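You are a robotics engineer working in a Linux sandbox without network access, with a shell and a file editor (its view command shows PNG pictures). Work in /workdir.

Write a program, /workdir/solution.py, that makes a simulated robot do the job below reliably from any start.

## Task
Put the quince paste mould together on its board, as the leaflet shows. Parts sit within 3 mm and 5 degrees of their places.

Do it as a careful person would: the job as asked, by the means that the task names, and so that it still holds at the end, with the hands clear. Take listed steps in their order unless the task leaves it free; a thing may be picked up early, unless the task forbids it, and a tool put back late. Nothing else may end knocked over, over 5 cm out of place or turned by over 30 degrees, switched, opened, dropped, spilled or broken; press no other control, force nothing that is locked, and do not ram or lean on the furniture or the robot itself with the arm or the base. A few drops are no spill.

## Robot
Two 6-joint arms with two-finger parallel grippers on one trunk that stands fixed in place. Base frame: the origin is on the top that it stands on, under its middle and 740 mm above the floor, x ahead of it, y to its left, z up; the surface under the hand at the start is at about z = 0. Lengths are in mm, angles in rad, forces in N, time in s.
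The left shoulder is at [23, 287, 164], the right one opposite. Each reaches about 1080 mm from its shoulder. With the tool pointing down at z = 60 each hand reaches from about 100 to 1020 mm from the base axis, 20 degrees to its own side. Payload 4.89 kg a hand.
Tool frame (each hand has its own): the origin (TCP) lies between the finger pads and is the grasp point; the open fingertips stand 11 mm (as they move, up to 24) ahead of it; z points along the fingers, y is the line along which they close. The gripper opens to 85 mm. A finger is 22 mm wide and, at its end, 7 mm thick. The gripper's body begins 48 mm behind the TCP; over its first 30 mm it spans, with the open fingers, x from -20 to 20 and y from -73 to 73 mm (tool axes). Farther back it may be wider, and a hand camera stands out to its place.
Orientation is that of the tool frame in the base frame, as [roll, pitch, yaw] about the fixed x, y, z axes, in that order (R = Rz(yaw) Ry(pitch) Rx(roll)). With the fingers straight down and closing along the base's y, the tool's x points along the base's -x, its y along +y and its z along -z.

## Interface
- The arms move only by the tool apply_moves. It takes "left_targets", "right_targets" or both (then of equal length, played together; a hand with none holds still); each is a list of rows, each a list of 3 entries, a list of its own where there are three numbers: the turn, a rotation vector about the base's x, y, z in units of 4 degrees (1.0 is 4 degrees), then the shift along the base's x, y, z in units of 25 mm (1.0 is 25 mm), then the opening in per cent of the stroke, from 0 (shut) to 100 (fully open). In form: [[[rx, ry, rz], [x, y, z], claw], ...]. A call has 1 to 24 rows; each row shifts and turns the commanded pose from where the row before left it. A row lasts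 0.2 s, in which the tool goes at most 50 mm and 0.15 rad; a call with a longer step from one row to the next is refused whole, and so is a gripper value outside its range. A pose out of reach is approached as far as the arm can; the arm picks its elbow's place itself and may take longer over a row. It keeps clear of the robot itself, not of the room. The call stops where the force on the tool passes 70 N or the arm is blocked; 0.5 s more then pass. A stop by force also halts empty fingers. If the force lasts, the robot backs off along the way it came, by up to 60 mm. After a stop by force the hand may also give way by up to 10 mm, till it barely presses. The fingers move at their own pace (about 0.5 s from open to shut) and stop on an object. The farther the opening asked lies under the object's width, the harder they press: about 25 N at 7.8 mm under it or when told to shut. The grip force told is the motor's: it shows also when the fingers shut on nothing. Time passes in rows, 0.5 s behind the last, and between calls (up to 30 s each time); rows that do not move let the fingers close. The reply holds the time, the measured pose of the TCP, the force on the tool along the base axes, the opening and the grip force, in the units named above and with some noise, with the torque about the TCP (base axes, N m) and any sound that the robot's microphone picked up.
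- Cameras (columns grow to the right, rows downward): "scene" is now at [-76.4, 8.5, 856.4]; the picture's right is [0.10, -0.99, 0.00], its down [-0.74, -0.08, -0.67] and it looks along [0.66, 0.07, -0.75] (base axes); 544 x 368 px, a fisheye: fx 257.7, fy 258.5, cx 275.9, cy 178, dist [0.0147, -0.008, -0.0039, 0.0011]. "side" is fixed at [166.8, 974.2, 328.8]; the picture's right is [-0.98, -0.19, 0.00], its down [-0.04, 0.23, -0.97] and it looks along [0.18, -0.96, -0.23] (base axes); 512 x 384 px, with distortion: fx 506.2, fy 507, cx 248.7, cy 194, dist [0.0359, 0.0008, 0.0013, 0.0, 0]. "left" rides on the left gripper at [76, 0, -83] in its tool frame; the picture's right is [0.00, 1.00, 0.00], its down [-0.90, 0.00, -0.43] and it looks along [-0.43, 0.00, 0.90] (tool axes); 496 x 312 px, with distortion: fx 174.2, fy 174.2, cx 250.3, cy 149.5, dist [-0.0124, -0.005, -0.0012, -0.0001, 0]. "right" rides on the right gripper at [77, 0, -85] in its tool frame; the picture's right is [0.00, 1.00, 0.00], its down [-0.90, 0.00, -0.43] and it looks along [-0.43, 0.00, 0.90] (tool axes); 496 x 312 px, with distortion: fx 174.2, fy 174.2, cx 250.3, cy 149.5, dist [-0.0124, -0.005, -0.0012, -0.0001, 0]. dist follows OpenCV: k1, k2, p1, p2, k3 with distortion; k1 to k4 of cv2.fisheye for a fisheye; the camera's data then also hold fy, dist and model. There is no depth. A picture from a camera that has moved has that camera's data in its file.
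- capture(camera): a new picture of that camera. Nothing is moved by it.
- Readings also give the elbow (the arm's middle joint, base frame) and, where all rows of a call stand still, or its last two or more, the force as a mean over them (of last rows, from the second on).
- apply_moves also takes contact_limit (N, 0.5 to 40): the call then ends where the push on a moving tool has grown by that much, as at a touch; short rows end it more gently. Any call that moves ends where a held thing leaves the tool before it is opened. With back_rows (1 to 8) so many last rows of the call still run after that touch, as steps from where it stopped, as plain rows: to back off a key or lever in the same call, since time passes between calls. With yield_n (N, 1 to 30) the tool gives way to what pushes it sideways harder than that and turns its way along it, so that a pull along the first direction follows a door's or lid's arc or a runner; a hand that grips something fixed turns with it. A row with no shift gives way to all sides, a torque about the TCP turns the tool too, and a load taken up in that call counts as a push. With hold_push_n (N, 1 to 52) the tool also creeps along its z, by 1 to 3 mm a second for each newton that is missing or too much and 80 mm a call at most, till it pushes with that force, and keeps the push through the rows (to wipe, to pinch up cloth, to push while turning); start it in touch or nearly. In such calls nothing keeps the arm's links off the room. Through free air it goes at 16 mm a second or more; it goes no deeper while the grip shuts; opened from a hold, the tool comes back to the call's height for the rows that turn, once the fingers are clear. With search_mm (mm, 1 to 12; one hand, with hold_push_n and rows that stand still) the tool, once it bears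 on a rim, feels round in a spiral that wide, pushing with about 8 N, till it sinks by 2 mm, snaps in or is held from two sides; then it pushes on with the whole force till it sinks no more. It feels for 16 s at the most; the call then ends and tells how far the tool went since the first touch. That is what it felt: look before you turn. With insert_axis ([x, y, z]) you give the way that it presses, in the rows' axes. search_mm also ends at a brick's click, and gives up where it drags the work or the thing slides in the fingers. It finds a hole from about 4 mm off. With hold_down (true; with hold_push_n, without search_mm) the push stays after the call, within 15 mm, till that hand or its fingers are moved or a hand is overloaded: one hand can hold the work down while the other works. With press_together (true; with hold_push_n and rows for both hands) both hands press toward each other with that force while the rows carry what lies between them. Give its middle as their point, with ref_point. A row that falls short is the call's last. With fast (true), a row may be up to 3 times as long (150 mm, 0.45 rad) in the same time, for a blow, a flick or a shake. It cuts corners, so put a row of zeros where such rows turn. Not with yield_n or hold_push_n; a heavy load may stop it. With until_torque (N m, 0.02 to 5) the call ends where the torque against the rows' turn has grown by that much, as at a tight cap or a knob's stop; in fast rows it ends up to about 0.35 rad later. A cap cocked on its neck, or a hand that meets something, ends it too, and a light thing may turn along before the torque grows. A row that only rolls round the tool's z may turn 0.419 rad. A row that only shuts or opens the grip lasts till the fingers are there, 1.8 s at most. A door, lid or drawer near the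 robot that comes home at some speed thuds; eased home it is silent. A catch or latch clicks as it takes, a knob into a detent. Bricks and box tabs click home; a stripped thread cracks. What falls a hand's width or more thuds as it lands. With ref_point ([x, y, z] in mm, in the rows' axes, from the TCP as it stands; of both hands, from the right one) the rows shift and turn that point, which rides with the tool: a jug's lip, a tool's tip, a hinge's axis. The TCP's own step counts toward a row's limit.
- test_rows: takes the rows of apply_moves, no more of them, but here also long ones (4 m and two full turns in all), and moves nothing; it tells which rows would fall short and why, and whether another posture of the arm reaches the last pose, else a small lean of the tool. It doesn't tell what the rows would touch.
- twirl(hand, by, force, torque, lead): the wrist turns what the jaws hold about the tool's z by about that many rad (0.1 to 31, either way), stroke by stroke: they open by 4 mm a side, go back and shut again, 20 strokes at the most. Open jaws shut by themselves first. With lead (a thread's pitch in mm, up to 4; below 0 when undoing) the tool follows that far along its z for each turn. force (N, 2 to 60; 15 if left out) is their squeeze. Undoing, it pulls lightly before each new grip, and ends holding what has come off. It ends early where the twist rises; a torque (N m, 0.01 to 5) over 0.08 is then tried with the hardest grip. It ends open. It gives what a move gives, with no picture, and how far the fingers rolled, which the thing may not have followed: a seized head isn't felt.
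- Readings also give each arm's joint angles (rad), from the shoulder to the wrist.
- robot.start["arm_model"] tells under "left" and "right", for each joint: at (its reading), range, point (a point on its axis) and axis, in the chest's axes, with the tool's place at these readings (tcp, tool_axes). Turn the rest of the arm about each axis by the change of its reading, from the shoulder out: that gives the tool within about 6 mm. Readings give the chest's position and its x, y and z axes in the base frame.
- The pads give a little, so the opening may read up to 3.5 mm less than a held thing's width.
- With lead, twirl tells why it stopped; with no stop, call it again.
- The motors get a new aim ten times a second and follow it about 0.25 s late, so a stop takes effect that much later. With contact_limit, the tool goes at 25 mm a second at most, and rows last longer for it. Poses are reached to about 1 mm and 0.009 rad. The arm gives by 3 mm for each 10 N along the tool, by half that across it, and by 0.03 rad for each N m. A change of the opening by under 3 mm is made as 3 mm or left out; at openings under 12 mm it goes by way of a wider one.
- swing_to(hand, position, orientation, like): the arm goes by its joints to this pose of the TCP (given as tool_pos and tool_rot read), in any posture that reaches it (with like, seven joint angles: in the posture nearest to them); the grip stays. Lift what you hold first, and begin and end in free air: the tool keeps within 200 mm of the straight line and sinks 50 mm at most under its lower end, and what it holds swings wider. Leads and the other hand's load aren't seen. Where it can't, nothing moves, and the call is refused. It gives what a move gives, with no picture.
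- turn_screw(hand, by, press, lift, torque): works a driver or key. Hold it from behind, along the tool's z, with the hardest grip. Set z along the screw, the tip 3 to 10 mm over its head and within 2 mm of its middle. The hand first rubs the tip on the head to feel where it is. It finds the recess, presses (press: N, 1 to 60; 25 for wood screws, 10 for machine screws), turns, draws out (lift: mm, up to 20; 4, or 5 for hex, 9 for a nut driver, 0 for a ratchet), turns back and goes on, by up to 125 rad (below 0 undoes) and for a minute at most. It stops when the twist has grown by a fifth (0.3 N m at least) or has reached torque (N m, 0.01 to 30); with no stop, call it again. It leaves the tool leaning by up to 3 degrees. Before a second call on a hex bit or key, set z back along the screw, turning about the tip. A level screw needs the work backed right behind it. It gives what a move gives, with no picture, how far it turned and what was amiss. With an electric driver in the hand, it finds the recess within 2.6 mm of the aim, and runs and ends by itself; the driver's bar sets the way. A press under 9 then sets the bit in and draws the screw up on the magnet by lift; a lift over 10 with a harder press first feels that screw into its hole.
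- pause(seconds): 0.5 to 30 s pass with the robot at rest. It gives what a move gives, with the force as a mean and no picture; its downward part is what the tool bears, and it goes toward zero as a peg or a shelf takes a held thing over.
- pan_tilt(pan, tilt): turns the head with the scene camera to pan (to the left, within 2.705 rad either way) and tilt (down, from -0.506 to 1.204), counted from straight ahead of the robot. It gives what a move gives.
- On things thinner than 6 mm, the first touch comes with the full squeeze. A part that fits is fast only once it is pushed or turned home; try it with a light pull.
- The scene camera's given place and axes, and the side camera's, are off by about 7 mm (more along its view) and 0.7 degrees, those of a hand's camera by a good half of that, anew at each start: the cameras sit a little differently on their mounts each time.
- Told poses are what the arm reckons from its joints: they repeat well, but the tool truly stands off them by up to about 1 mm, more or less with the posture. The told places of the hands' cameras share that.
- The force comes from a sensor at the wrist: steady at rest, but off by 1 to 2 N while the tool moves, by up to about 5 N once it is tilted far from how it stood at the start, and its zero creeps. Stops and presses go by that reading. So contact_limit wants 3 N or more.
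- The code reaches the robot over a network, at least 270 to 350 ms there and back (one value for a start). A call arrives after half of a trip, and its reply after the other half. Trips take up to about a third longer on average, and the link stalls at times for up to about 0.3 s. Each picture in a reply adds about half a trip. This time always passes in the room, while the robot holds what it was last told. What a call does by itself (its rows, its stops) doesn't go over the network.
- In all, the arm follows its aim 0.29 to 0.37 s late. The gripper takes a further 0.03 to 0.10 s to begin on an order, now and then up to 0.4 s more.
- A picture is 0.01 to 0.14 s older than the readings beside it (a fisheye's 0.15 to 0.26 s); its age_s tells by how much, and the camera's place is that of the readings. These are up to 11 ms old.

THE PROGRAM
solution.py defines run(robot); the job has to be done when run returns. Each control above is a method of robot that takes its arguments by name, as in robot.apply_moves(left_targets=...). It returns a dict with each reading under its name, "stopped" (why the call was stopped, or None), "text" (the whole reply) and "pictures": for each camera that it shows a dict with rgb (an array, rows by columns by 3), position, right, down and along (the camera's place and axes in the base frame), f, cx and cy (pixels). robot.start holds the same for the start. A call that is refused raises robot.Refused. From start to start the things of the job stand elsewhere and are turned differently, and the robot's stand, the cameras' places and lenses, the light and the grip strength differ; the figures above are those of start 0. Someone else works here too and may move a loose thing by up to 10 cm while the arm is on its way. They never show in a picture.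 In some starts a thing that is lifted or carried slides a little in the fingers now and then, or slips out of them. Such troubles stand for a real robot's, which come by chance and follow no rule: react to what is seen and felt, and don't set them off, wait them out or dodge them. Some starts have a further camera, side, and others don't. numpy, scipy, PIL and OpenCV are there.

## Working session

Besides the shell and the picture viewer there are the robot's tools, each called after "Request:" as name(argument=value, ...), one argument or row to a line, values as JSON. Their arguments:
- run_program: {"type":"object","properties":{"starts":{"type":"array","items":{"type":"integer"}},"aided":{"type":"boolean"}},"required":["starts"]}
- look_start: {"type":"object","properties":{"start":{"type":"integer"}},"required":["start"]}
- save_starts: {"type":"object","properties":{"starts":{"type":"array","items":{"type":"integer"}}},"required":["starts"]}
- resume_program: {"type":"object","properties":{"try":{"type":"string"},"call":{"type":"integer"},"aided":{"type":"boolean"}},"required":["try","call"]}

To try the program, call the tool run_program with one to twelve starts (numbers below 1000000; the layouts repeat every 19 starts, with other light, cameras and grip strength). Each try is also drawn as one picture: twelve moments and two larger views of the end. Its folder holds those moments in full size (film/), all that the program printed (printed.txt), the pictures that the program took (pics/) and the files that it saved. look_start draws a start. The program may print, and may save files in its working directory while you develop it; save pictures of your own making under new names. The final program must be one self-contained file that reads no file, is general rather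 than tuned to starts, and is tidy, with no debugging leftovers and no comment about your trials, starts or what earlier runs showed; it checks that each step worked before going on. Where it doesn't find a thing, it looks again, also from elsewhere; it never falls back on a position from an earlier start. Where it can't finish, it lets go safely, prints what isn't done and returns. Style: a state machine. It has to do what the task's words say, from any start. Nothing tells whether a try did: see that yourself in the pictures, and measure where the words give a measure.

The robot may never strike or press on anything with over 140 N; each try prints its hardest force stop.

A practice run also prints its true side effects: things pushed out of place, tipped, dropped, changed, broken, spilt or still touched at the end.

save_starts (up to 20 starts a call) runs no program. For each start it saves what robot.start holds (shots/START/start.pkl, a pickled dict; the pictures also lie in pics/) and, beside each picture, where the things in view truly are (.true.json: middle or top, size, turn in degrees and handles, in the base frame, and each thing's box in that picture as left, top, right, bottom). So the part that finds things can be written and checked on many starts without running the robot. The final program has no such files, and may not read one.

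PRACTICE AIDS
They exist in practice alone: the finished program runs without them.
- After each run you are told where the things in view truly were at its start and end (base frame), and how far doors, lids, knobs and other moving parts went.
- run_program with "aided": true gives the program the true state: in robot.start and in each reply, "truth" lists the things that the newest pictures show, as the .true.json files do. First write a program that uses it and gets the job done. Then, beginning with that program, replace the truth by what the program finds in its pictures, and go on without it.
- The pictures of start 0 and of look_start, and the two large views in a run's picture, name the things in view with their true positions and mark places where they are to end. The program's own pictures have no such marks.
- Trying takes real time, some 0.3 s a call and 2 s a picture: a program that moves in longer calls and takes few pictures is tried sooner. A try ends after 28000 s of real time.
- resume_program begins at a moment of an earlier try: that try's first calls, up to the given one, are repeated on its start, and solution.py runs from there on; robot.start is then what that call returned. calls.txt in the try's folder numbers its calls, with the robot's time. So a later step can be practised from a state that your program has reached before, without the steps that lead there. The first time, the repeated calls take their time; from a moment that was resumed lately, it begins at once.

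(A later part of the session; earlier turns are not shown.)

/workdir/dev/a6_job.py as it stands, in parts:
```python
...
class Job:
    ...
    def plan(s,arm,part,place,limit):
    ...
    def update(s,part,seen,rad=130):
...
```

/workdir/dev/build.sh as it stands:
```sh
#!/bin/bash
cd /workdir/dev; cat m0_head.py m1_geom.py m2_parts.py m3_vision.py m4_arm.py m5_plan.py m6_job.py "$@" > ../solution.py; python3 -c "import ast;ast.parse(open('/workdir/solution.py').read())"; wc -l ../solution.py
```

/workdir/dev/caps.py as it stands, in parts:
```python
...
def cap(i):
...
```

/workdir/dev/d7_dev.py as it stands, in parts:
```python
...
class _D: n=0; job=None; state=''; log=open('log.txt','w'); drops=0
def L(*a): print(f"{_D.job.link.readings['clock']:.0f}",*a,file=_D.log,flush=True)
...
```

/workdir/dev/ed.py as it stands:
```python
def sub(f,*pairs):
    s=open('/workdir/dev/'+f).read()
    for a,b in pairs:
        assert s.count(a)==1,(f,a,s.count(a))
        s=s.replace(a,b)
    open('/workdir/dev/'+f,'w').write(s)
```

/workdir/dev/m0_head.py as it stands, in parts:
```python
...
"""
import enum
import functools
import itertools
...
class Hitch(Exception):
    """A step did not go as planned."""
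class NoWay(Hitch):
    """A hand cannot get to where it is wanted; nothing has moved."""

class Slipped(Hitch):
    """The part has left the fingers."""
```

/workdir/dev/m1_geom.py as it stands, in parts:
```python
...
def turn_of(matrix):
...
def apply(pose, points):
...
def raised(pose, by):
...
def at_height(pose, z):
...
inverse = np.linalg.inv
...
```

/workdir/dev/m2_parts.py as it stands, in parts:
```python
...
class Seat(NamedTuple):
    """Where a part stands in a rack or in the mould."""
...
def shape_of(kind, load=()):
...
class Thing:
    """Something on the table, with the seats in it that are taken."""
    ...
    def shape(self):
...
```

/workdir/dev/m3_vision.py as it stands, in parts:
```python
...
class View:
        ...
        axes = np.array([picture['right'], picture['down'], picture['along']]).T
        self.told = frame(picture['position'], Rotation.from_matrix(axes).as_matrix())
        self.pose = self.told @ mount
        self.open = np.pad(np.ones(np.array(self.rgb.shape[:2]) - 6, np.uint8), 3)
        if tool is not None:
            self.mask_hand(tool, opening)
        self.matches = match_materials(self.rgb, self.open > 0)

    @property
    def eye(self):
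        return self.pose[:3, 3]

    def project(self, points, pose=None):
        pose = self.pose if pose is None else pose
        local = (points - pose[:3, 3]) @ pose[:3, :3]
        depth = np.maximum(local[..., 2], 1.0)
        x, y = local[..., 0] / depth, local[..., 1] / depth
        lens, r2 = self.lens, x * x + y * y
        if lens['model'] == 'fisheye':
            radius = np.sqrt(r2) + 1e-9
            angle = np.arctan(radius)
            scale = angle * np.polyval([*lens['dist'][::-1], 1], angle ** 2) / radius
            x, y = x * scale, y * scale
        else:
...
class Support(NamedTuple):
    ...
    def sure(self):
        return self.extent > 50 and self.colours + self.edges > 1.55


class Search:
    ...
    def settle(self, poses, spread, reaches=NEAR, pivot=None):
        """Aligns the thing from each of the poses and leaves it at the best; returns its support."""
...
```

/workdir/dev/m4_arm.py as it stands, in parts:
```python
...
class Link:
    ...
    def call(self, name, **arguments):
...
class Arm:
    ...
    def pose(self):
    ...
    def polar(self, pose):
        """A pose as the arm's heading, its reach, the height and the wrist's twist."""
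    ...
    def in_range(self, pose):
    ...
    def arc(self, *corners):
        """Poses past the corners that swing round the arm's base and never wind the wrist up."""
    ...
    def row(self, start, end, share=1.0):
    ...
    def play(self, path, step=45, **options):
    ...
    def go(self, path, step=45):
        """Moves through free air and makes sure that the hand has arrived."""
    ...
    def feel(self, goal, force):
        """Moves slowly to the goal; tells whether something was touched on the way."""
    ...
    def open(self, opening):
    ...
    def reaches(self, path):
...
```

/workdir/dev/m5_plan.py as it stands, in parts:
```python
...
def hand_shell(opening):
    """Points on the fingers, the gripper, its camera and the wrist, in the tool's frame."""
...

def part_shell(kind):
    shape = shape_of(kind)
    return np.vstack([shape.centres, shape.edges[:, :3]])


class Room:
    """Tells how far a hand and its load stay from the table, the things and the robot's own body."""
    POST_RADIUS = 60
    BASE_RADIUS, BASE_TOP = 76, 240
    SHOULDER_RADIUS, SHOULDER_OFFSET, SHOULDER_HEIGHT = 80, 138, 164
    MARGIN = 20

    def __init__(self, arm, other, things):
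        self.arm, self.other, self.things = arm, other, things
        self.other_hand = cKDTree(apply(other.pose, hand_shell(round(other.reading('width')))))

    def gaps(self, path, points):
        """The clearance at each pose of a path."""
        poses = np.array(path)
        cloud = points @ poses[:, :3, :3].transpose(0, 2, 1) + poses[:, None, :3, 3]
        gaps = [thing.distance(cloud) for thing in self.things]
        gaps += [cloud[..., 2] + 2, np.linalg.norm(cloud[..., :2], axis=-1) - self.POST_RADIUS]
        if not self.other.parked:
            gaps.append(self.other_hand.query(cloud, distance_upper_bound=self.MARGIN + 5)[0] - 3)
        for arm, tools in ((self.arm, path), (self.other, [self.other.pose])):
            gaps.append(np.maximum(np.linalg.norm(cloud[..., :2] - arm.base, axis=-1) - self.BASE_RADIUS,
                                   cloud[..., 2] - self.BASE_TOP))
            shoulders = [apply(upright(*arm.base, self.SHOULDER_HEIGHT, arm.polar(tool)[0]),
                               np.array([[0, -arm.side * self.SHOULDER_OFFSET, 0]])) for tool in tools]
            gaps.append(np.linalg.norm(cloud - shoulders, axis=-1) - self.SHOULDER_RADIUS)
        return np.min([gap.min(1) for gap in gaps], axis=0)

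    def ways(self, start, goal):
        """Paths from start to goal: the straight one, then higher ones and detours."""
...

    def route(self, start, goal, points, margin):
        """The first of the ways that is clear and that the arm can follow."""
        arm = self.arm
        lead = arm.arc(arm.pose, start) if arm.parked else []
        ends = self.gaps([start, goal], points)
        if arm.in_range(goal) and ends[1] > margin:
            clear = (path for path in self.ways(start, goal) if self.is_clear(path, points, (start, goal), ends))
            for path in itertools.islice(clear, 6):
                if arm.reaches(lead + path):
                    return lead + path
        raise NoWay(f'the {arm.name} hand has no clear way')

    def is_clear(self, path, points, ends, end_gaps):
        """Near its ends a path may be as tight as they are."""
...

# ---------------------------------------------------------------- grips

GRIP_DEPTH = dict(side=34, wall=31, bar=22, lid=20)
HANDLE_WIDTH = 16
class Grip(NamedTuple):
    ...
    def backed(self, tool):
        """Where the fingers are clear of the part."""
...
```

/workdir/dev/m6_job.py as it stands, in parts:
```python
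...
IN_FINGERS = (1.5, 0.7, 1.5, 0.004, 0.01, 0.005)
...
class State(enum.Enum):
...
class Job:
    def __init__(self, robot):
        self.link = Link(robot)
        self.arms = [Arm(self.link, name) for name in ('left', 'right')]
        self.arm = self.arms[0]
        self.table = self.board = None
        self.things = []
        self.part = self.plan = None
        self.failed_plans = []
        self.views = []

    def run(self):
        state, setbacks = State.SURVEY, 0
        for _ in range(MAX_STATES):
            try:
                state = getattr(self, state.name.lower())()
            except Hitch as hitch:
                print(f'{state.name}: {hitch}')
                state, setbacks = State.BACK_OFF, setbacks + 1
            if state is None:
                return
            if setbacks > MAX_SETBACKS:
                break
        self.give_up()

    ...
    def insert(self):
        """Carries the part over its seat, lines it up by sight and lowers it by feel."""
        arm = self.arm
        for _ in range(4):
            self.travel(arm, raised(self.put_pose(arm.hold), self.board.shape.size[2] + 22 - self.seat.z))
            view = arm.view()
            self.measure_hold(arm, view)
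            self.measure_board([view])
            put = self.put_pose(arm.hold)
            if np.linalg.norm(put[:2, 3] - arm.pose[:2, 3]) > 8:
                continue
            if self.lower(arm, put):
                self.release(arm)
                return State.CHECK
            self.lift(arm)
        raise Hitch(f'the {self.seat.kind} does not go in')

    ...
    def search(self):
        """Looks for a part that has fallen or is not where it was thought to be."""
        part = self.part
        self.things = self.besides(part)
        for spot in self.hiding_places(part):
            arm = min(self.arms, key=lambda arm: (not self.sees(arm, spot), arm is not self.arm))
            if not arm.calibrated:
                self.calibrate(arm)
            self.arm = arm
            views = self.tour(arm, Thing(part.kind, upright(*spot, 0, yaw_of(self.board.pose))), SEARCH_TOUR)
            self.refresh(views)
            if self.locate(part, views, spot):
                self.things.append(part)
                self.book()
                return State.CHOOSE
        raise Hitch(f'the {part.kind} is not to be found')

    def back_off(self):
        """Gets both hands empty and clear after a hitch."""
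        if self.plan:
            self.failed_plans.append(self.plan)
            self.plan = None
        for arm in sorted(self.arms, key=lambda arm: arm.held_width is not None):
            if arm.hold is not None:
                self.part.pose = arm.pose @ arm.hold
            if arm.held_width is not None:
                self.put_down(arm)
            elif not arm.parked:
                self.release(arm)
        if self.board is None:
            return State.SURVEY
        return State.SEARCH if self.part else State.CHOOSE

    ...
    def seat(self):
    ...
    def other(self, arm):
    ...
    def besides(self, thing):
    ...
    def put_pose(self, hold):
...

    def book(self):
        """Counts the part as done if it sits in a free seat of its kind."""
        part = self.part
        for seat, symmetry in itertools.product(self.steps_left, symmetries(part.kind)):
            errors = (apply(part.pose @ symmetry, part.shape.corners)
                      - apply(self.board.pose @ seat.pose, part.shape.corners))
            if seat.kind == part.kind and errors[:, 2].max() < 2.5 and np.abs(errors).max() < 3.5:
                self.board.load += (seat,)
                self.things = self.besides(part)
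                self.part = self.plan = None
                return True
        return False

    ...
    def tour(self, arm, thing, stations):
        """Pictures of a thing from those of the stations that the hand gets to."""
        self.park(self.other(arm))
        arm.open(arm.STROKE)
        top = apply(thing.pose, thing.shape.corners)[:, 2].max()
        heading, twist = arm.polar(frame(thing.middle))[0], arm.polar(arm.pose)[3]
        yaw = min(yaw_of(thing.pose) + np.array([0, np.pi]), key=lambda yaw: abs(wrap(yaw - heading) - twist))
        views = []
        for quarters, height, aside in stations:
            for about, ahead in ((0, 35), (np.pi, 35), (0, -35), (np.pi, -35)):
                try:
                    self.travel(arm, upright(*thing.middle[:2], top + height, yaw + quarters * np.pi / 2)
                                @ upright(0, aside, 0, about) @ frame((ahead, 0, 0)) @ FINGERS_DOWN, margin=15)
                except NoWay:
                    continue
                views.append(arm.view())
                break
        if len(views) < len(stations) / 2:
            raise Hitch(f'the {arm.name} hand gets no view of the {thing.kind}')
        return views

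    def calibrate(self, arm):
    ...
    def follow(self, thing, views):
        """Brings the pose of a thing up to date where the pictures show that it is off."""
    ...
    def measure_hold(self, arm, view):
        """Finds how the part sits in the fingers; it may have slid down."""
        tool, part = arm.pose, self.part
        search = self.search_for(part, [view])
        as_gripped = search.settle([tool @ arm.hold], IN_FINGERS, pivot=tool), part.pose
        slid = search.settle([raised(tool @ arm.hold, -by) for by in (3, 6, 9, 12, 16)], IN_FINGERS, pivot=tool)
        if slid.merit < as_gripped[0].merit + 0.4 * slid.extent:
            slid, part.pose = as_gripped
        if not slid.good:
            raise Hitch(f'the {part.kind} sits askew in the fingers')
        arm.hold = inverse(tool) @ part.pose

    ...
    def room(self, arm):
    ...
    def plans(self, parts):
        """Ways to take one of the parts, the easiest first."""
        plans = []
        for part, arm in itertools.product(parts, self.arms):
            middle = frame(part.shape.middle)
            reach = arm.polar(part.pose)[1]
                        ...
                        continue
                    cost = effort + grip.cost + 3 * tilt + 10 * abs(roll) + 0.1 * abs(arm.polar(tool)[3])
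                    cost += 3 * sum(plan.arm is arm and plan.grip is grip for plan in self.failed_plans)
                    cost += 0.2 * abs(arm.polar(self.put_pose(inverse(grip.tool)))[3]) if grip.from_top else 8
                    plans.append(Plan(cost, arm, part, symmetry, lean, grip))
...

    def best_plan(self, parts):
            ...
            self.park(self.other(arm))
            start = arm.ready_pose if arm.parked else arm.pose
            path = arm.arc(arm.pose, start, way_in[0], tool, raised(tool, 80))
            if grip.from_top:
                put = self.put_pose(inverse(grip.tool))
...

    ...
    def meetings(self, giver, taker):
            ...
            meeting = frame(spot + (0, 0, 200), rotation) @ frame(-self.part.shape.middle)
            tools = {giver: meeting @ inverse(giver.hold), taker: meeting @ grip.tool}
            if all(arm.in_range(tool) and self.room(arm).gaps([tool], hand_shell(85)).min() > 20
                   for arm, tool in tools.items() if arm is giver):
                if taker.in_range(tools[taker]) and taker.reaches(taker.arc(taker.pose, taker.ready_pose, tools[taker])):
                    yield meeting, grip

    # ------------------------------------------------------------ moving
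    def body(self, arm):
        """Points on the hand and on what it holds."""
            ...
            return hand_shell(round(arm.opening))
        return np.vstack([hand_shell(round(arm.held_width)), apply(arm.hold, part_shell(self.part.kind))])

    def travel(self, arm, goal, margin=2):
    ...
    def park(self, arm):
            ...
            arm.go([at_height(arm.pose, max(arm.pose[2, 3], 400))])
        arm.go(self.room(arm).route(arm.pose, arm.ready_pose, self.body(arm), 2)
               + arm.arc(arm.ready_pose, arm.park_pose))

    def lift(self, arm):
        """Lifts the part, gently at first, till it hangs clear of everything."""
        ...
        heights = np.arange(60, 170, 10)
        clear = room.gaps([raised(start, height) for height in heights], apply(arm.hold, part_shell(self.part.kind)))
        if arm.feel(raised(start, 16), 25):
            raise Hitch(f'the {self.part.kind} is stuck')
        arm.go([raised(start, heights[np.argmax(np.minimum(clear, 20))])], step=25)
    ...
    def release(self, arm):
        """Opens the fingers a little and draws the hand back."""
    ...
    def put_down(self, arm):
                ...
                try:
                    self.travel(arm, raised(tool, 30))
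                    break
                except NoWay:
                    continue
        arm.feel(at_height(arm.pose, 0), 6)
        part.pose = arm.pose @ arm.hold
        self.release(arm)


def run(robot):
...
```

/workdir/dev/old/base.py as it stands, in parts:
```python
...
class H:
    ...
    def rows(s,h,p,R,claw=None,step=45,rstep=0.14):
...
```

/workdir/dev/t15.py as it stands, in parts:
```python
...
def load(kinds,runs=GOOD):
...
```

```bash
cd /workdir; for s in 44 49; do grep -B14 -m1 HITCH runs/020_start$s/log.txt | cut -c1-260; echo; done; grep -E "HITCH|plan |cpu" runs/020_start44/log.txt | cut -c1-200; python3 dev/ins.py 020 | cut -c1-150 | grep -E " S|F[0-9]"
```

```text
256 CHOOSE
256   plan left 4.0 top True w 8.0 [  0.    0.   54.4 180.    0.    0. ] tilt 0 lean 0
256 INSPECT
262   cap 28 left
267   cap 29 left
267   bar n=1 v=2 c=0.82 e=0.95 m=4243 x=380 at [ 402.8 -314.    21. ] d [ 0.5 -4.3  0.   0.   0.  -0.3] err [-1.2  1.   0. ] tilt 0
267   bar n=1 v=2 c=0.77 e=0.89 m=1178 x=88 at [ -34.6 -182.2   21. ] d [ 0.5  1.7 -0.   0.   0.  -0.2] err [-0.6 -0.2  0. ] tilt 0
267   wall n=1 v=2 c=0.64 e=0.92 m=916 x=159 at [ 203.8 -362.4   42.4] d [ 0.   0.2 -0.1  0.2  0.  -0.4] err [-0.2  0.6 -0.6] tilt 0
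267   plan left 4.0 top True w 8.0 [  0.    0.   54.4 180.    0.    0. ] tilt 0 lean 0
267 PICK
276   cap 30 left
276   wall n=1 v=1 c=0.77 e=0.77 m=583 x=120 at [ 203.7 -361.9   41.9] d [-0.1  0.5 -0.5 -0.   0.2  0.1] err [-0.3  1.1 -1.1] tilt 0
276   wall n=1 v=3 c=0.70 e=0.87 m=1478 x=280 at [ 203.8 -362.    42.9] d [ 0.1 -0.1  1.   0.  -0.2  0. ] err [-0.2  1.  -0.1] tilt 0
284 INSERT
284 HITCH NoWay('the left hand has no clear way') ['insert:1120', 'travel:1436', 'route:867']

344   board n=1 v=2 c=0.90 e=0.84 m=38253 x=2744 at [260.9  51.9  45. ] d [-0.2 -0.1  0.   0.   0.  -0.1] 
344   wall n=1 v=2 c=0.80 e=0.89 m=643 x=91 at [259.9 131.9  58.1] d [-0.4  0.  -0.4 -0.  -0.2  0.4] err [-0.1 -0.1 -0.9] tilt 0
344 CHOOSE
344   plan right 1.5 top True w 13.8 [  0.    0.   44.4   0.  180.    0. ] tilt 0 lean 0
344 INSPECT
349   cap 42 right
349   leaflet n=1 v=1 c=0.59 e=0.92 m=5153 x=111 at [521.9  -1.3 132.6] d [-0.2  1.7  1.  -0.   0.1 -0.1] 
349   bar n=1 v=1 c=0.74 e=0.94 m=2020 x=178 at [  84.6 -117.4   21.1] d [-0.8 -0.7  0.1 -0.1  0.1  0.4] err [ 0.6 -0.4  0.1] tilt 0
349   plan right 1.5 top True w 13.8 [  0.    0.   44.4   0.  180.    0. ] tilt 0 lean 0
349 PICK
360   cap 43 right
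360   bar n=1 v=1 c=0.90 e=0.92 m=2851 x=160 at [  84.5 -116.1   20.8] d [ 1.1 -0.6 -0.2 -0.1  0.2 -0.4] err [ 0.5  0.9 -0.2] tilt 0
360   bar n=1 v=2 c=0.83 e=0.93 m=4782 x=334 at [  84.8 -117.2   21.8] d [-1.   0.4  1.   0.4 -0.4  0.1] err [ 0.8 -0.2  0.8] tilt 0
369 INSERT
369 HITCH NoWay('the right hand has no clear way') ['insert:1120', 'travel:1436', 'route:867']

22   plan left 2.0 top True w 12.0 [  0.    0.   60.4 180.    0.    0. ] tilt 0 lean 0
56   plan left 2.0 top True w 12.0 [  0.    0.   60.4 180.    0.    0. ] tilt 0 lean 0
70   plan left 2.0 top True w 12.0 [  0.    0.   60.4 180.    0.    0. ] tilt 0 lean 0
109   plan left 4.5 top True w 12.0 [-50.    0.   60.4   0.  180.    0. ] tilt 0 lean 0
116   plan left 4.5 top True w 12.0 [-50.    0.   60.4   0.  180.    0. ] tilt 0 lean 0
156   plan left 2.5 top True w 8.0 [  0.    0.   54.4 180.    0.    0. ] tilt 0 lean 0
166   plan left 2.5 top True w 8.0 [  0.    0.   54.4 180.    0.    0. ] tilt 0 lean 0
204   plan left 3.2 top True w 8.0 [  0.    0.   54.4 180.    0.    0. ] tilt 0 lean 0
215   plan left 3.2 top True w 8.0 [  0.    0.   54.4 180.    0.    0. ] tilt 0 lean 0
256   plan left 4.0 top True w 8.0 [  0.    0.   54.4 180.    0.    0. ] tilt 0 lean 0
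267   plan left 4.0 top True w 8.0 [  0.    0.   54.4 180.    0.    0. ] tilt 0 lean 0
284 HITCH NoWay('the left hand has no clear way') ['insert:1120', 'travel:1436', 'route:867']
317   cpu 10.7
317   plan left 5.1 top True w 8.0 [  0.    0.   54.4   0.  180.    0. ] tilt 0 lean 0
328   plan left 5.1 top True w 8.0 [  0.    0.   54.4   0.  180.    0. ] tilt 0 lean 0
366   plan left 2.3 top True w 13.8 [-12.    0.   44.4 180.    0.    0. ] tilt 0 lean 0
370 HITCH Hitch('the left hand gets no view of the bar') ['inspect:1061', 'tour:1271']
370   cpu 6.4
379   plan left 1.9 top True w 13.8 [  0.    0.   44.4 180.    0.    0. ] tilt 0 lean 0
382 HITCH Hitch('the left hand gets no view of the bar') ['inspect:1061', 'tour:1271']
389   plan left 2.1 top True w 13.8 [  0.    0.   44.4   0.  180.    0. ] tilt 0 lean 0
391 HITCH Hitch('the left hand gets no view of the bar') ['inspect:1061', 'tour:1271']
398   plan left 2.6 top True w 13.8 [ 12.    0.   44.4 180.    0.    0. ] tilt 0 lean 0
400 HITCH Hitch('the left hand gets no view of the bar') ['inspect:1061', 'tour:1271']
415   plan right 2.5 top True w 13.8 [  0.    0.   44.4   0.  180.    0. ] tilt 0 lean 0
444   plan right 2.0 top True w 13.8 [  0.    0.   44.4   0.  180.    0. ] tilt 0 lean 0
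467   plan right 2.0 top True w 13.8 [  0.    0.   44.4   0.  180.    0. ] tilt 0 lean 0
486 HITCH NoWay('the right hand has no clear way') ['insert:1120', 'travel:1436', 'route:867']
506   cpu 5.8
506   plan right 2.2 top True w 13.8 [  0.    0.   44.4 180.    0.    0. ] tilt 0 lean 0
522   plan right 2.2 top True w 13.8 [  0.    0.   44.4 180.    0.    0. ] tilt 0 lean 0
557   plan right 1.8 top True w 13.8 [  0.    0.   44.4 180.    0.    0. ] tilt 0 lean 0
572   plan right 1.8 top True w 13.8 [  0.    0.   44.4 180.    0.    0. ] tilt 0 lean 0
613   plan left 2.9 top True w 16 [  0.    0.   42.4 180.    0.    0. ] tilt 0 lean 0
624   plan left 2.4 top True w 16 [  0.    0.   42.4 180.    0.    0. ] tilt 0 lean 0
41 side T [-0.3, 0.2, -1.0] slid -0.1 F10.7 P5.1 P5.1 S-1.0 | c=0.82 e=0.91 [-0.1 -0.8 0.1 0.1 0.1 -0.1] err [-1.2 -0.3 0.1] t 1 | B c=0.96 e=0.93
41 bar T [0.5, 0.6, -2.0] slid -0.2 F7.1 P6.3 S-2.0 | c=0.68 e=0.87 [ 0.4 0.5 0.2 -0. -0.1 -0.1] err [-0.4 -0.2 -0.1] t 0 | B c=0.90 e=0.87
42 side T [-1.1, -1.9, -2.5] slid 8.1 P5.1 S-2.5 | c=0.81 e=0.48 [-0.8 0.2 -0.9 0. 0.1 -0.1] err [-0.4 1. 6.6] t 0 | B c=0.94 e=0.81
42 side T [-0.9, -0.6, -2.3] slid 3.8 F6.3 P-2.3 | c=0.86 e=0.93 [ 1.9 -0.4 -0.4 0. -0.1 0. ] err [-0.4 -1.6 0.4] t 0 | B c=0.94 e=0.87
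42 wall T [-0.1, -0.5, -0.6] slid -0.3 F58.3 P48.5 P40.2 P31.5 P22.0 P11.9 P3.2 P-0.6 | c=0.73 e=0.59 [-0.1 0.5 0.3 -0. 0. 0. ] err [ 0.2 -0.2 -0.7] t
42 bar T [-1.4, -1.7, 3.2] slid 1.2 P3.1 S3.2 | c=0.62 e=0.89 [ 0.3 1. -1.2 0. -0.2 -0.1] err [ 0.2 -0.6 -0.4] t 1 | B c=0.88 e=0.90
43 side T [0.4, -0.7, 2.0] slid 4.0 F6.2 P2.0 | c=0.81 e=0.92 [ 0.1 0.1 -0.5 0. -0.1 -0. ] err [ 0.3 0.3 -0.6] t 0 | B c=0.95 e=0.85
49 side T [1.8, 0.7, -1.6] slid 2.2 F9.4 P4.0 P4.0 S-1.6 | c=0.84 e=0.91 [ 1.1 -0.6 -0.2 0. -0. -0. ] err [-1.4 -1.1 0.1] t 0 | B c=0.95 e=0.87
49 side T [2.0, -0.8, 0.6] slid 1.0 F6.3 P6.3 S0.6 | c=0.76 e=0.91 [ 0.4 -0.5 -1. 0. -0.1 0.1] err [0.3 1.3 1.2] t 0 | B c=0.90 e=0.85
```

```bash
cd /workdir; for s in 41 42 43 44 49 51; do awk '/INSERT/{f=1} /CHECK|BACK_OFF/{f=0} f' runs/020_start$s/log.txt | grep -E "side n=|cap" | grep -B1 "side n=" | grep -v "^--" | cut -c1-150 | sed "s/^/$s /"; done; awk '/INSERT/{f=1} /CHOOSE/{f=0} f' runs/020_start42/log.txt | grep -A12 -m1 "bar n=1" | cut -c1-330
```

```text
41 95   cap 10 left
41 95   side n=1 v=1 c=0.88 e=0.88 m=5338 x=127 at [266.4   0.1  91.4] d [ 0.4  0.8 -0.2 -0.1 -0.1 -0. ] err [-1.6 -0.9  0.4] tilt 0
41 95   side n=5 v=1 c=0.89 e=0.80 m=5180 x=129 at [266.6   0.1  89. ] d [ 0.3  0.6  0.4 -0.  -0.1  0.1] err [-1.4 -0.9 -2. ] tilt 0
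41 143   cap 16 left
41 143   side n=1 v=1 c=0.82 e=0.91 m=5119 x=107 at [348.8  -1.3 147.1] d [-0.1 -0.8  0.1  0.1  0.1 -0.1] err [-1.2 -0.3  0.1] tilt 1
41 143   side n=5 v=1 c=0.84 e=0.89 m=5128 x=107 at [348.9  -1.4 145.7] d [-0.1 -0.7  1.7  0.   0.3 -0. ] err [-1.1 -0.4 -1.3] tilt 1
42 99   cap 10 left
42 99   side n=1 v=1 c=0.81 e=0.48 m=5036 x=130 at [268.6 -51.   89.6] d [-0.8  0.2 -0.9  0.   0.1 -0.1] err [-0.4  1.   6.6] tilt 0
42 99   side n=5 v=1 c=0.92 e=0.83 m=5658 x=142 at [268.1 -52.8  82.5] d [-2.6  0.6 -5.1 -0.  -0.  -0.1] err [-0.9 -0.8 -0.5] tilt 0
42 169   cap 16 left
42 169   side n=1 v=1 c=0.86 e=0.93 m=5780 x=131 at [352.6 -52.6 146.4] d [ 1.9 -0.4 -0.4  0.  -0.1  0. ] err [-0.4 -1.6  0.4] tilt 0
42 169   side n=5 v=1 c=0.90 e=0.89 m=5867 x=139 at [352.6 -52.5 142.9] d [ 1.6 -0.5 -0.8  0.   0.2  0.1] err [-0.4 -1.5 -3.1] tilt 0
43 94   cap 10 left
43 94   side n=1 v=1 c=0.89 e=0.85 m=5025 x=104 at [319.6 -98.4  91. ] d [ 0.5 -0.5  0.  -0.  -0.  -0. ] err [ 0.6  0.6 -0. ] tilt 0
43 94   side n=5 v=1 c=0.89 e=0.78 m=4933 x=106 at [319.4 -99.6  88.9] d [-0.6 -0.2  1.  -0.  -0.1 -0. ] err [ 0.4 -0.6 -2.1] tilt 0
43 141   cap 16 left
43 141   side n=1 v=1 c=0.81 e=0.92 m=4623 x=123 at [402.3 -98.7 147.4] d [ 0.1  0.1 -0.5  0.  -0.1 -0. ] err [ 0.3  0.3 -0.6] tilt 0
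43 141   side n=5 v=1 c=0.86 e=0.90 m=4738 x=124 at [402.1 -98.6 143.9] d [-0.2 -0.2 -1.   0.   0.3 -0.1] err [ 0.1  0.4 -4.1] tilt 0
44 96   cap 9 left
44 96   side n=1 v=1 c=0.85 e=0.89 m=5988 x=129 at [168.1   2.7  90.8] d [ 1.2 -0.2  0.3 -0.1 -0.   0.2] err [-0.9 -0.3 -1.2] tilt 0
44 96   side n=5 v=1 c=0.85 e=0.85 m=5872 x=128 at [168.    2.6  89. ] d [ 1.2 -0.1  1.4 -0.1 -0.   0.2] err [-1.  -0.4 -3. ] tilt 0
44 141   cap 13 left
44 141   side n=1 v=1 c=0.72 e=0.85 m=4167 x=216 at [252.    1.6 145.3] d [-0.1 -0.  -1.2  0.  -0.   0.1] err [-1.  -0.4 -0.7] tilt 0
44 141   side n=5 v=1 c=0.74 e=0.89 m=4271 x=225 at [252.1   1.9 143.3] d [-0.6  0.  -0.2  0.   0.3  0.1] err [-0.9 -0.1 -2.7] tilt 0
49 87   cap 10 left
49 87   side n=1 v=1 c=0.84 e=0.91 m=4784 x=120 at [299.6  49.9  90.1] d [ 1.1 -0.6 -0.2  0.  -0.  -0. ] err [-1.4 -1.1  0.1] tilt 0
49 87   side n=5 v=1 c=0.86 e=0.91 m=4835 x=117 at [299.5  50.   88.2] d [ 0.9 -0.6  0.8  0.   0.1 -0. ] err [-1.5 -1.  -1.8] tilt 0
49 180   cap 21 right
49 180   side n=1 v=1 c=0.76 e=0.91 m=4860 x=128 at [219.3  51.3 146.2] d [ 0.4 -0.5 -1.   0.  -0.1  0.1] err [0.3 1.3 1.2] tilt 0
49 180   side n=5 v=1 c=0.78 e=0.92 m=4897 x=130 at [219.4  51.2 144.3] d [ 0.3 -0.6  0.1  0.  -0.   0.1] err [ 0.4  1.2 -0.7] tilt 0
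51 93   cap 10 left
51 93   side n=1 v=1 c=0.84 e=0.89 m=6276 x=140 at [ 352.5 -101.8   90.4] d [ 0.3  0.1 -0.1  0.1  0.1 -0.1] err [-0.5 -1.8  0.4] tilt 0
51 93   side n=5 v=1 c=0.86 e=0.88 m=6312 x=145 at [ 352.5 -101.6   88.6] d [ 0.1  0.1  1.1  0.1  0.1 -0.1] err [-0.5 -1.6 -1.4] tilt 0
51 138   cap 16 left
51 138   side n=1 v=1 c=0.77 e=0.67 m=5615 x=141 at [ 269.4 -101.3  145.8] d [-0.2 -0.3 -1.4  0.1  0.1  0.1] err [-0.6 -1.3  3.8] tilt 0
51 138   side n=5 v=1 c=0.82 e=0.82 m=5974 x=158 at [ 269.2 -101.4  142.2] d [-0.1 -0.1 -2.  -0.  -0.2  0. ] err [-0.8 -1.4  0.2] tilt 0
418   bar n=1 v=1 c=0.73 e=0.84 m=2023 x=102 at [314.1  61.9 133.7] d [-0.2  0.6 -0.  -0.   0.   0. ] err [ 0.1 -0.1 -0.3] tilt 1
418   bar n=5 v=1 c=0.75 e=0.79 m=1997 x=109 at [314.4  61.9 130.9] d [-0.5  0.7  0.3  0.   0.  -0. ] err [ 0.4 -0.1 -3.1] tilt 1
418   board n=1 v=1 c=0.86 e=0.86 m=22050 x=926 at [311.6 -49.2  45. ] d [ 0.1  0.1  0.   0.   0.  -0. ] 
424   move {'hold_push_n': 10, 'insert_axis': [0, 0, -1]} None [312.7  63.2 109.9] [-0.3, -2.1, 8.9] 14.0 
424   lowered bar True [ 0.2  0.2 -0.5] slid 0.0
428 CHECK
432   cap 47 right
435   cap 48 right
435   board n=1 v=2 c=0.85 e=0.83 m=28477 x=2271 at [311.9 -49.   45. ] d [ 0.2 -0.3  0.   0.   0.  -0.1] 
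435   bar n=1 v=2 c=0.72 e=0.94 m=3689 x=323 at [312.9  63.3  86.8] d [ 0.3 -0.5 -0.2 -0.5 -0.2  0.1] err [-0.1  0.3 -0.2] tilt 0
474 INSERT
477   cap 52 left
477   bar n=1 v=1 c=0.62 e=0.89 m=1839 x=115 at [ 311.2 -161.6  149.6] d [ 0.3  1.  -1.2  0.  -0.2 -0.1] err [ 0.2 -0.6 -0.4] tilt 1
```

```bash
cd /workdir/dev; cat > fake.py <<'E'
import sys,pickle,time,glob
exec(''.join(open('/workdir/dev/'+f).read() for f in ('m0_head.py','m1_geom.py','m2_parts.py','m3_vision.py','m4_arm.py','m5_plan.py','m6_job.py')),globals())
from caps import cap,caps,sheet
np.set_printoptions(precision=1,suppress=True,linewidth=170)
def six(T): return np.r_[T[:3,3],np.degrees(turn_of(T[:3,:3]))]
class Fake:
    class Refused(Exception): pass
    def __init__(s): s.start=pickle.load(open(sorted(glob.glob('/workdir/shots/*/start.pkl'))[0],'rb'))
    def test_rows(s,**a): return dict(text='every row is in reach')
def setpose(j,arm,T):
    j.link.readings[arm.name+'_tool_pos']=T[:3,3]; j.link.readings[arm.name+'_tool_rot']=Rotation.from_matrix(T[:3,:3]).as_euler('xyz')
def job_at(i):
    c=cap(i); j=Job(Fake()); j.link.readings.update({k:v for k,v in c.items() if k.startswith(('left_','right_'))})
    j.things=[Thing(k,p,tuple(Seat(*x) for x in l)) for k,p,l,_ in c['things']]
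    j.board=[t for t in j.things if t.kind=='board'][0]; j.part=([t for t,x in zip(j.things,c['things']) if x[3]]+[None])[0]
    a,b=c['table']; j.table=np.mgrid[a[0]:b[0]+1:10,a[1]:b[1]+1:10,0:1].reshape(3,-1).T
    for arm in j.arms:
        arm.mount=c['mount'][arm.name]; arm.calibrated=True
        if arm.name==c['cam']: j.arm=arm
        arm.go=lambda path,step=45,arm=arm: setpose(j,arm,path[-1])
        arm.send=lambda *a,**k: None
        arm.feel=lambda goal,f,arm=arm: setpose(j,arm,goal)
    return j
E
cat > t20.py <<'E'
from fake import *
j=job_at(sys.argv[1]); p=j.best_plan([j.part]); arm=p.arm; print(arm.name,six(p.grip.tool),six(p.tool))
setpose(j,arm,p.tool); arm.hold=inverse(p.grip.tool); arm.held_width=p.grip.width; j.lift(arm)
goal=raised(j.put_pose(arm.hold),j.board.shape.size[2]+22-j.seat.z); room=j.room(arm); pts=j.body(arm)
print(arm.polar(arm.pose)*(57.3,1,1,57.3),arm.polar(goal)*(57.3,1,1,57.3),room.gaps([arm.pose,goal],pts))
for k,path in enumerate(room.ways(arm.pose,goal)):
    if k<8 or k%12==0:
        g=room.gaps(path,pts); print(k,room.is_clear(path,pts,(arm.pose,goal),room.gaps([arm.pose,goal],pts)),g.round(),path[g.argmin()][:3,3])
E
python3 t20.py 020_start44:30 | cut -c1-250; python3 t20.py 020_start49:43| cut -c1-250
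```

```text
left [  0.    0.   54.4 180.    0.    0. ] [ 203.8 -362.4   66.4 -179.8   -7.8    0. ]
[ -69.9  784.1  126.4 -105.2] [-58.3 503.7 166.4  58.5] [15.2 22. ]
0 False [25. 35. 45. 53. 55. 57. 59. 61. 55. 42. 29. 26. 26. 25. 23. 19. 17. 17. 17. 18. 20. 22.] [ 216.  -116.1  161. ]
1 False [16. 17. 25. 35. 45. 55. 63. 70. 77. 69. 55. 42. 29. 25. 25. 25. 25. 25. 25. 24. 22. 22. 22. 22.] [ 203.8 -362.4  146.4]
2 False [16. 20. 40. 46. 46. 46. 55. 63. 70. 78. 69. 62. 62. 62. 62. 62. 62. 62. 62. 62. 62. 62. 62. 62. 55. 42. 22.] [ 203.8 -362.4  153.1]
3 False [ 16.  28.  40.  40.  40.  47.  55.  64.  73.  82.  92. 103. 114. 119. 120. 124. 133. 125. 115. 107. 101.  96.  90.  82.  72.  63.  55.  55.  55.  50.  22.] [ 203.8 -362.4  157.1]
4 False [ 16.  35.  40.  40.  40.  40.  71. 106. 106. 106. 106. 106. 106. 106. 106. 114. 125. 138. 151. 138. 125. 115. 107. 101.  96.  90.  82.  72.  63.  55.  55.  55.  55.
  55.  55.  55.  22.] [ 203.8 -362.4  160.6]
5 False [ 16.  17.  25.  41.  62.  61.  39.  25.  22.  22.  14.  -6. -13. -19. -25. -14. -15. -13.  -8.  -4.  -3.  -3.  -5. -10. -14. -15. -13.  -7.  -9. -12. -13. -11. -10.
 -11. -13. -12.  -7. -31. -51. -26.  -1.  22.  22.] [113.2  32.  166.4]
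6 False [ 16.  17.  22.  30.  40.  52.  67.  53.  29.  25.  22.  22.  24.  25.  11.  -6. -19. -26. -30. -30. -27. -22. -15.  -7. -31. -51. -26.  -1.  22.  22.] [113.2  32.  166.4]
7 False [ 16.  17.  25.  41.  62.  61.  39.  25.  22.  22.  14.  -6. -13. -19. -25. -14. -17. -12.  -8.  -9. -15. -17. -10.  -4.  -3.   4.  10.  14.  22.  22.  16.  10.  12.
  21.  22.  22.  22.  22.] [ 83.   60.3 166.4]
12 False [ 16.  17.  21.  28.  36.  45.  54.  63.  71.  57.  41.  26.  25.  25.  22.  22.  22.  22.  22.  20.  10.  -1. -12. -22.   1.  22.  22.] [136.  -43.4 166.4]
24 False [ 16.  17.  25.  36.  49.  64.  73.  49.  26.  25.  25.  22.  22.  22.  22.  20.   7.  -4. -11. -15. -16. -14. -10.  -6. -28. -23.  -5.  13.  22.  22.] [121.4  65.4 166.4]
36 False [ 16.  20.  40.  46.  46.  46.  61.  62.  62.  62.  62.  62.  50.  29.  12.  -5. -20. -31. -35. -28. -17.  -1.  17.  37.  58.  30.   9.  -4. -33. -41. -19.   4.  27.
  55.  42.  22.] [122.3  32.6 206.4]
48 False [ 16.  20.  40.  41.  43.  46.  46.  46.  50.  59.  62.  62.  62.  62.  61.  45.  31.  20.   7.  -7. -22. -37. -52. -55. -37.  -7.  24.  55.  42.  22.] [ 88.9 -48.7 206.4]
60 False [ 16.  33.  40.  45.  53.  63.  75.  79.  83.  99. 101. 102.  77.  53.  31.  11.  -6. -19. -26. -30. -30. -27. -22. -15.  -7. -31. -51. -26.  -1.  24.  55.  55.  55.
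  22.] [113.2  32.  275.5]
72 False [ 16.  33.  40.  43.  52.  64.  77.  79.  93.  98.  73.  47.  20.  -2. -21. -35. -54. -57. -51. -37. -16.   7.  32.  58.  29.   1. -18. -32. -59. -33.  -6.  22.  55.
  55.  55.  22.] [104.9  30.2 272.5]
84 False [ 16.  33.  40.  47.  56.  65.  75.  79.  81.  87.  97. 104. 106. 109. 111.  98.  85.  74.  65.  58.  52.  45.  37.  29.  20.  36.  55.  55.  55.  22.] [ 203.8 -362.4  159.7]
96 False [ 16.  33.  40.  42.  48.  56.  67.  80.  95. 111. 103.  74.  45.  19.  -5. -26. -39. -47. -51. -54. -45. -54. -44. -28. -35. -44. -57. -48. -24.   0.  26.  55.  55.
  55.  22.] [ 93.8  21.9 349.9]
108 False [ 16.  33.  40.  50.  62.  77.  93. 106. 114. 126. 105.  85.  66.  49.  33.  19.   7.  -2.  -7.  -6.   1.  11.  25.  41.  58.  40.  27.   2. -22. -29. -15.   1.  17.
  33.  55.  55.  55.  22.] [130.8  50.2 333.2]
right [  0.    0.   44.4   0.  180.    0. ] [  84.6 -117.4   44.4 -157.4   87.3   -0. ]
[ 59.2 272.6 104.4  62.8] [ 41.8 390.3 156.4 -41.5] [20.6 22.1]
0 False [23. 19. 22. 32. 36. 25. 25. 10. -1.  3.  6.  9. 12. 16. 19. 22.] [178.7 -75.6 133.7]
1 False [21. 21. 23. 19. 22. 32. 36. 26. 25. 24. 22. 22. 22. 22. 22. 22. 22. 22.] [ 104.1 -106.2  156.4]
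2 False [21. 21. 21. 23. 19. 22. 32. 36. 40. 49. 59. 62. 62. 62. 62. 62. 62. 62. 62. 42. 22.] [ 104.1 -106.2  196.4]
3 False [ 21.  21.  21.  21.  21.  23.  19.  22.  32.  36.  40.  49.  59.  65.  75.  80.  75.  74.  78.  87. 101. 101.  84.  53.  22.] [ 104.1 -106.2  280. ]
4 False [ 21.  21.  21.  21.  21.  21.  21.  21.  21.  23.  19.  22.  32.  36.  40.  49.  59.  65.  75.  80.  75.  74.  78.  87. 101. 101. 101. 101. 101.  92.  57.  22.] [ 104.1 -106.2  400. ]
5 True [21. 21. 33. 30. 32. 36. 38. 29. 25. 26. 26. 25. 25. 24. 23. 23. 25. 22. 22. 22. 22.] [  84.6 -117.4  130.4]
6 False [21. 21. 23. 20. 19. 21. 27. 30. 29. 31. 29. 25. 25. 26. 26. 25. 25. 22. 22. 22. 22.] [  96.7 -113.6  156.4]
7 True [21. 21. 33. 30. 26. 25. 25. 25. 23. 22. 22. 22. 22. 22. 22. 22. 22. 22. 22.] [  84.6 -117.4  130.4]
12 False [21. 21. 19. 12. 14. 23. 21. 27. 25. 25. 22. 22. 22. 22. 22. 22. 22. 22. 22. 22.] [103.2 -97.9 156.4]
24 True [21. 21. 25. 24. 25. 31. 39. 42. 32. 26. 25. 25. 22. 22. 23. 25. 25. 25. 25. 22. 22.] [  84.6 -117.4  130.4]
36 True [21. 21. 21. 25. 28. 28. 30. 34. 39. 46. 50. 50. 53. 57. 62. 62. 62. 65. 62. 52. 44. 52. 62. 62. 42. 22.] [  84.6 -117.4  135.1]
48 False [21. 21. 21. 16.  6.  5.  8.  4.  8. 10. 14. 20.  4. -4.  1. 16. 32. 49. 62. 62. 62. 42. 22.] [161.4  11.6 196.4]
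60 False [ 21.  21.  21.  23.  20.  19.  21.  27.  30.  29.  31.  35.  39.  39.  42.  47.  41.  30.  33.  48.  72. 101.  89.  55.  22.] [  96.7 -113.6  219.5]
72 True [ 21.  21.  21.  23.  26.  25.  25.  27.  31.  37.  44.  45.  46.  49.  54.  59.  44.  40.  37.  31.  42.  68. 101.  89.  55.  22.] [  84.6 -117.4  137.8]
84 False [ 21.  21.  21.  21.  17.  22.  33.  36.  45.  57.  66.  78.  86.  84.  86.  94. 107. 124. 144. 122. 101.  89.  55.  22.] [108.1 -99.9 213.9]
96 False [ 21.  21.  21.  20.  16.  12.  12.  14.  16.  11.  10.  11.  11.   9.   7.  10.  13.  11.  23.  44.  71. 101.  89.  55.  22.] [ 97.5 -95.7 385. ]
108 True [ 21.  21.  21.  26.  30.  32.  36.  42.  50.  57.  59.  62.  67.  74.  78.  81.  84.  90.  89.  75.  66.  62.  64.  72.  84. 101.  89.  55.  22.] [  84.6 -117.4  137.8]
```

```bash
cd /workdir/dev; python3 - <<'E'
from ed import sub
s=open('m5_plan.py').read()
a=s.index("    def route(self, start, goal"); b=s.index("\n\n# ---------------------------------------------------------------- grips")
s=s[:a]+'''    def route(self, goal, points, margin=2, lead=()):
        """The lead, then the first way on to the goal that is clear and that the arm can follow."""
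        arm = self.arm
        lead = list(lead) or (arm.arc(arm.pose, arm.ready_pose) if arm.parked else [])
        ends = (lead[-1] if lead else arm.pose, goal)
        end_gaps = self.gaps(ends, points)
        if arm.in_range(goal) and end_gaps[1] > margin:
            clear = (path for wanted, count in self.MARGINS for path in itertools.islice(self.ways(*ends), count)
                     if self.is_clear(path, points, wanted, zip(ends, end_gaps)))
            for path in itertools.islice(clear, 8):
                if arm.reaches(lead + path):
                    return lead + path
        raise NoWay(f'the {arm.name} hand has no clear way')

    def is_clear(self, path, points, wanted, ends):
        """Near its ends a path may be as tight as they are."""
        places = np.array(path)[:, :3, 3]
        needed = np.min([gap - 1.5 + np.linalg.norm(places - end[:3, 3], axis=1) / 6 for end, gap in ends],
                        axis=0).clip(max=wanted)
        return all((self.gaps(path, points[::stride]) >= needed).all() for stride in (9, 1))
'''+s[b:]
open('m5_plan.py','w').write(s)
sub('m5_plan.py',("    MARGIN = 20\n","    MARGINS = ((20, 5), (12, 5), (10, None))  # The clearance wanted, and of how many of the ways.\n"),
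("distance_upper_bound=self.MARGIN + 5","distance_upper_bound=25"),
("""def part_shell(kind):
    shape = shape_of(kind)
    return np.vstack([shape.centres, shape.edges[:, :3]])
""","""def part_shell(kind, hold):
    shape = shape_of(kind)
    return apply(hold, np.vstack([shape.centres, shape.edges[:, :3]]))


def loaded_shell(kind, hold, width):
    return np.vstack([hand_shell(round(width)), part_shell(kind, hold)])
"""))
sub('m6_job.py',
("""                state, setbacks = State.BACK_OFF, setbacks + 1
""","""                if self.plan and not isinstance(hitch, Slipped):
                    self.failed_plans.append(self.plan)
                state, setbacks = State.BACK_OFF, setbacks + 1
"""),
("""        if self.plan:
            self.failed_plans.append(self.plan)
            self.plan = None
""","""        self.plan = None
"""),
("""                self.part = self.plan = None
                return True""","""                self.part, self.plan, self.failed_plans = None, None, []
                return True"""),
("""self.travel(arm, raised(self.put_pose(arm.hold), self.board.shape.size[2] + 22 - self.seat.z))""","self.travel(arm, self.hover_pose(arm.hold))"),
("""    def book(self):""","""    def hover_pose(self, hold):
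        return raised(self.put_pose(hold), self.board.shape.size[2] + 22 - self.seat.z)

    def book(self):"""),
("""        as_gripped = search.settle([tool @ arm.hold], IN_FINGERS, pivot=tool), part.pose
        slid = search.settle([raised(tool @ arm.hold, -by) for by in (3, 6, 9, 12, 16)], IN_FINGERS, pivot=tool)
        if slid.merit < as_gripped[0].merit + 0.4 * slid.extent:
            slid, part.pose = as_gripped
        if not slid.good:
""","""        as_gripped, pose = search.settle([tool @ arm.hold], IN_FINGERS, pivot=tool), part.pose
        support = search.settle([raised(tool @ arm.hold, -by) for by in (3, 6, 9, 12, 16)], IN_FINGERS, pivot=tool)
        if support.total < as_gripped.total + 0.1:
            support, part.pose = as_gripped, pose
        if not support.good:
"""),
("""                    cost += 3 * sum(plan.arm is arm and plan.grip is grip for plan in self.failed_plans)
""","""                    cost += sum(1.5 + 1.5 * (plan.grip is grip) for plan in self.failed_plans if plan.arm is arm)
"""),
("""            self.park(self.other(arm))
            start = arm.ready_pose if arm.parked else arm.pose
            path = arm.arc(arm.pose, start, way_in[0], tool, raised(tool, 80))
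            if grip.from_top:
                put = self.put_pose(inverse(grip.tool))
                path += arm.arc(path[-1], raised(put, 90), put)
            if arm.reaches(path):
                return plan
            refusals[arm] += 1
        raise Hitch(f'no hand can take the {parts[0].kind}')
""","""            self.park(self.other(arm))
            if self.has_way(plan):
                return plan
            refusals[arm] += 1
        raise Hitch(f'no hand can take the {parts[0].kind}')

    def has_way(self, plan):
        \"\"\"Whether the hand gets to the part, and with it to the seat.\"\"\"
        arm, grip, room = plan.arm, plan.grip, self.room(plan.arm)
        hold = inverse(grip.tool)
        try:
            path = room.route(grip.backed(plan.tool), hand_shell(grip.opening)) + [plan.tool, raised(plan.tool, 100)]
            if grip.from_top:
                path = room.route(self.hover_pose(hold), loaded_shell(plan.part.kind, hold, grip.width), lead=path)
                path.append(self.put_pose(hold))
        except NoWay:
            return False
        return arm.reaches(path)
"""),
("""        return np.vstack([hand_shell(round(arm.held_width)), apply(arm.hold, part_shell(self.part.kind))])
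""","""        return loaded_shell(self.part.kind, arm.hold, arm.held_width)
"""),
("""        start = arm.ready_pose if arm.parked else arm.pose
        arm.go(self.room(arm).route(start, goal, self.body(arm), margin))
""","""        arm.go(self.room(arm).route(goal, self.body(arm), margin))
"""),
("""        arm.go(self.room(arm).route(arm.pose, arm.ready_pose, self.body(arm), 2)
               + arm.arc(arm.ready_pose, arm.park_pose))
""","""        arm.go(self.room(arm).route(arm.ready_pose, self.body(arm)) + arm.arc(arm.ready_pose, arm.park_pose))
"""),
("apply(arm.hold, part_shell(self.part.kind)))\n        if arm.feel","part_shell(self.part.kind, arm.hold))\n        if arm.feel"),
("""        part = self.part
        arm.play([raised(arm.pose, 40)], step=10)
        room, body""","""        part = self.part
        with contextlib.suppress(Stuck):
            self.lift(arm)
            self.find_room_for(part, arm)
        arm.feel(at_height(arm.pose, 0), 6)
        part.pose = arm.pose @ arm.hold
        self.release(arm)

    def find_room_for(self, part, arm):
        \"\"\"Carries the part to over the nearest free spot, with a face of it level.\"\"\"
        room, body"""),
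("""                try:
                    self.travel(arm, raised(tool, 30))
                    break
                except NoWay:
                    continue
        arm.feel(at_height(arm.pose, 0), 6)
        part.pose = arm.pose @ arm.hold
        self.release(arm)
""","""                with contextlib.suppress(NoWay):
                    return self.travel(arm, raised(tool, 30))
"""),
("raise Hitch(f'the {self.part.kind} is stuck')","raise Stuck(f'the {self.part.kind} is stuck')"),
("""            if all(arm.in_range(tool) and self.room(arm).gaps([tool], hand_shell(85)).min() > 20
                   for arm, tool in tools.items() if arm is giver):
                if taker.in_range(tools[taker]) and taker.reaches(taker.arc(taker.pose, taker.ready_pose, tools[taker])):
                    yield meeting, grip
""","""            if giver.in_range(meeting @ inverse(giver.hold)):
                with contextlib.suppress(NoWay):
                    Room(taker, giver, self.besides(self.part)).route(meeting @ grip.tool, hand_shell(grip.opening), 20)
                    yield meeting, grip
"""),
("""            tools = {giver: meeting @ inverse(giver.hold), taker: meeting @ grip.tool}
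""",""),
)
sub('m0_head.py',("import enum\n","import contextlib\nimport enum\n"),("class Slipped(Hitch):",'class Stuck(Hitch):\n    """The part does not come up."""\n\n\nclass Slipped(Hitch):'))
sub('m3_vision.py',("""    @property
    def good(self):
        return self.extent > 50 and self.colours + self.edges > 1
""","""    @property
    def total(self):
        return self.colours + self.edges

    @property
    def good(self):
        return self.extent > 50 and self.total > 1
"""),("self.extent > 50 and self.colours + self.edges > 1.55","self.extent > 50 and self.total > 1.55"))
E
cat > d8_drop.py <<'E'
# ======== dev: deliberate drops
_DROP=dict(p=0.55,most=4,rng=None,armed=False,n=0)
_send=Arm.send
def _s2(arm,rows,**o):
    j=_D.job
    if _DROP['rng'] is None: _DROP['rng']=np.random.default_rng(int(arm.link.robot.start['pictures']['scene']['rgb'].sum())+SEED)
    rng=_DROP['rng']
    if _DROP['armed'] and arm.held_width is not None and _D.state=='insert' and not o:
        _DROP['armed']=False; _DROP['n']+=1; rows=rows[:23]; k=rng.integers(0,len(rows)); w=min(100,100*(arm.held_width+6)/85)
        arm.link.call('apply_moves',**{arm.name+'_targets':rows[:k]+[[rows[k][0],rows[k][1],w]]}); L('  DROP',j.part.kind,k,len(rows),arm.pose[:3,3])
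        return _send(arm,[arm.row(arm.pose,arm.pose)])
    return _send(arm,rows,**o)
Arm.send=_s2
_so=Arm.shut_on
def _s3(arm,w):
    _so(arm,w); _DROP['armed']=_D.state=='pick' and _DROP['n']<_DROP['most'] and _DROP['rng'].random()<_DROP['p']
Arm.shut_on=_s3
SEED=0
E
sed -n '/def meetings/,/# ---/p' m6_job.py; cat > t21.py <<'E'
from fake import *
for i in sys.argv[1:]:
    j=job_at(i); t=time.time(); p=j.best_plan([j.part]); print(p.arm.name,six(p.grip.tool),time.time()-t)
E
python3 t21.py 020_start44:30 020_start49:43 020_start43:9;  ./build.sh d7_dev.py d8_drop.py
```

```text
    def meetings(self, giver, taker):
        """Poses of the part, over free table where possible, at which both hands lean alike."""
        spots = self.spots_near(self.board.middle, 320)[::17]
        freedom = np.min([thing.distance(spots + (0, 0, 15)) for thing in self.besides(self.part)], axis=0)
        spots = spots[np.argsort(np.abs(spots[:, 1]) / 2 + np.abs(spots[:, 0] - 350) / 4 - np.minimum(freedom, 80))]
        grips = list(itertools.islice(self.second_grips(taker, self.plan.grip), 2))
        for spot, grip, swing in itertools.product(spots[:40], grips, (0, 0.5, -0.5)):
            ways = np.array([giver.hold[2, :3], grip.tool[:3, 2]])
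            half = np.arccos(ways[0] @ ways[1]) / 2
            wanted = [(0, -arm.side * np.sin(half), -np.cos(half)) for arm in (giver, taker)]
            rotation = turn([0, 0, swing]) @ Rotation.align_vectors(wanted, ways)[0].as_matrix()
            meeting = frame(spot + (0, 0, 200), rotation) @ frame(-self.part.shape.middle)
            if giver.in_range(meeting @ inverse(giver.hold)):
                with contextlib.suppress(NoWay):
                    Room(taker, giver, self.besides(self.part)).route(meeting @ grip.tool, hand_shell(grip.opening), 20)
                    yield meeting, grip

    # ------------------------------------------------------------ moving
left [  0.    0.   54.4 180.    0.    0. ] 0.5185494422912598
right [  0.    0.   44.4   0.  180.    0. ] 0.6613574028015137
left [  0.    0.   60.4 180.    0.    0. ] 0.4226715564727783
1597 ../solution.py
```

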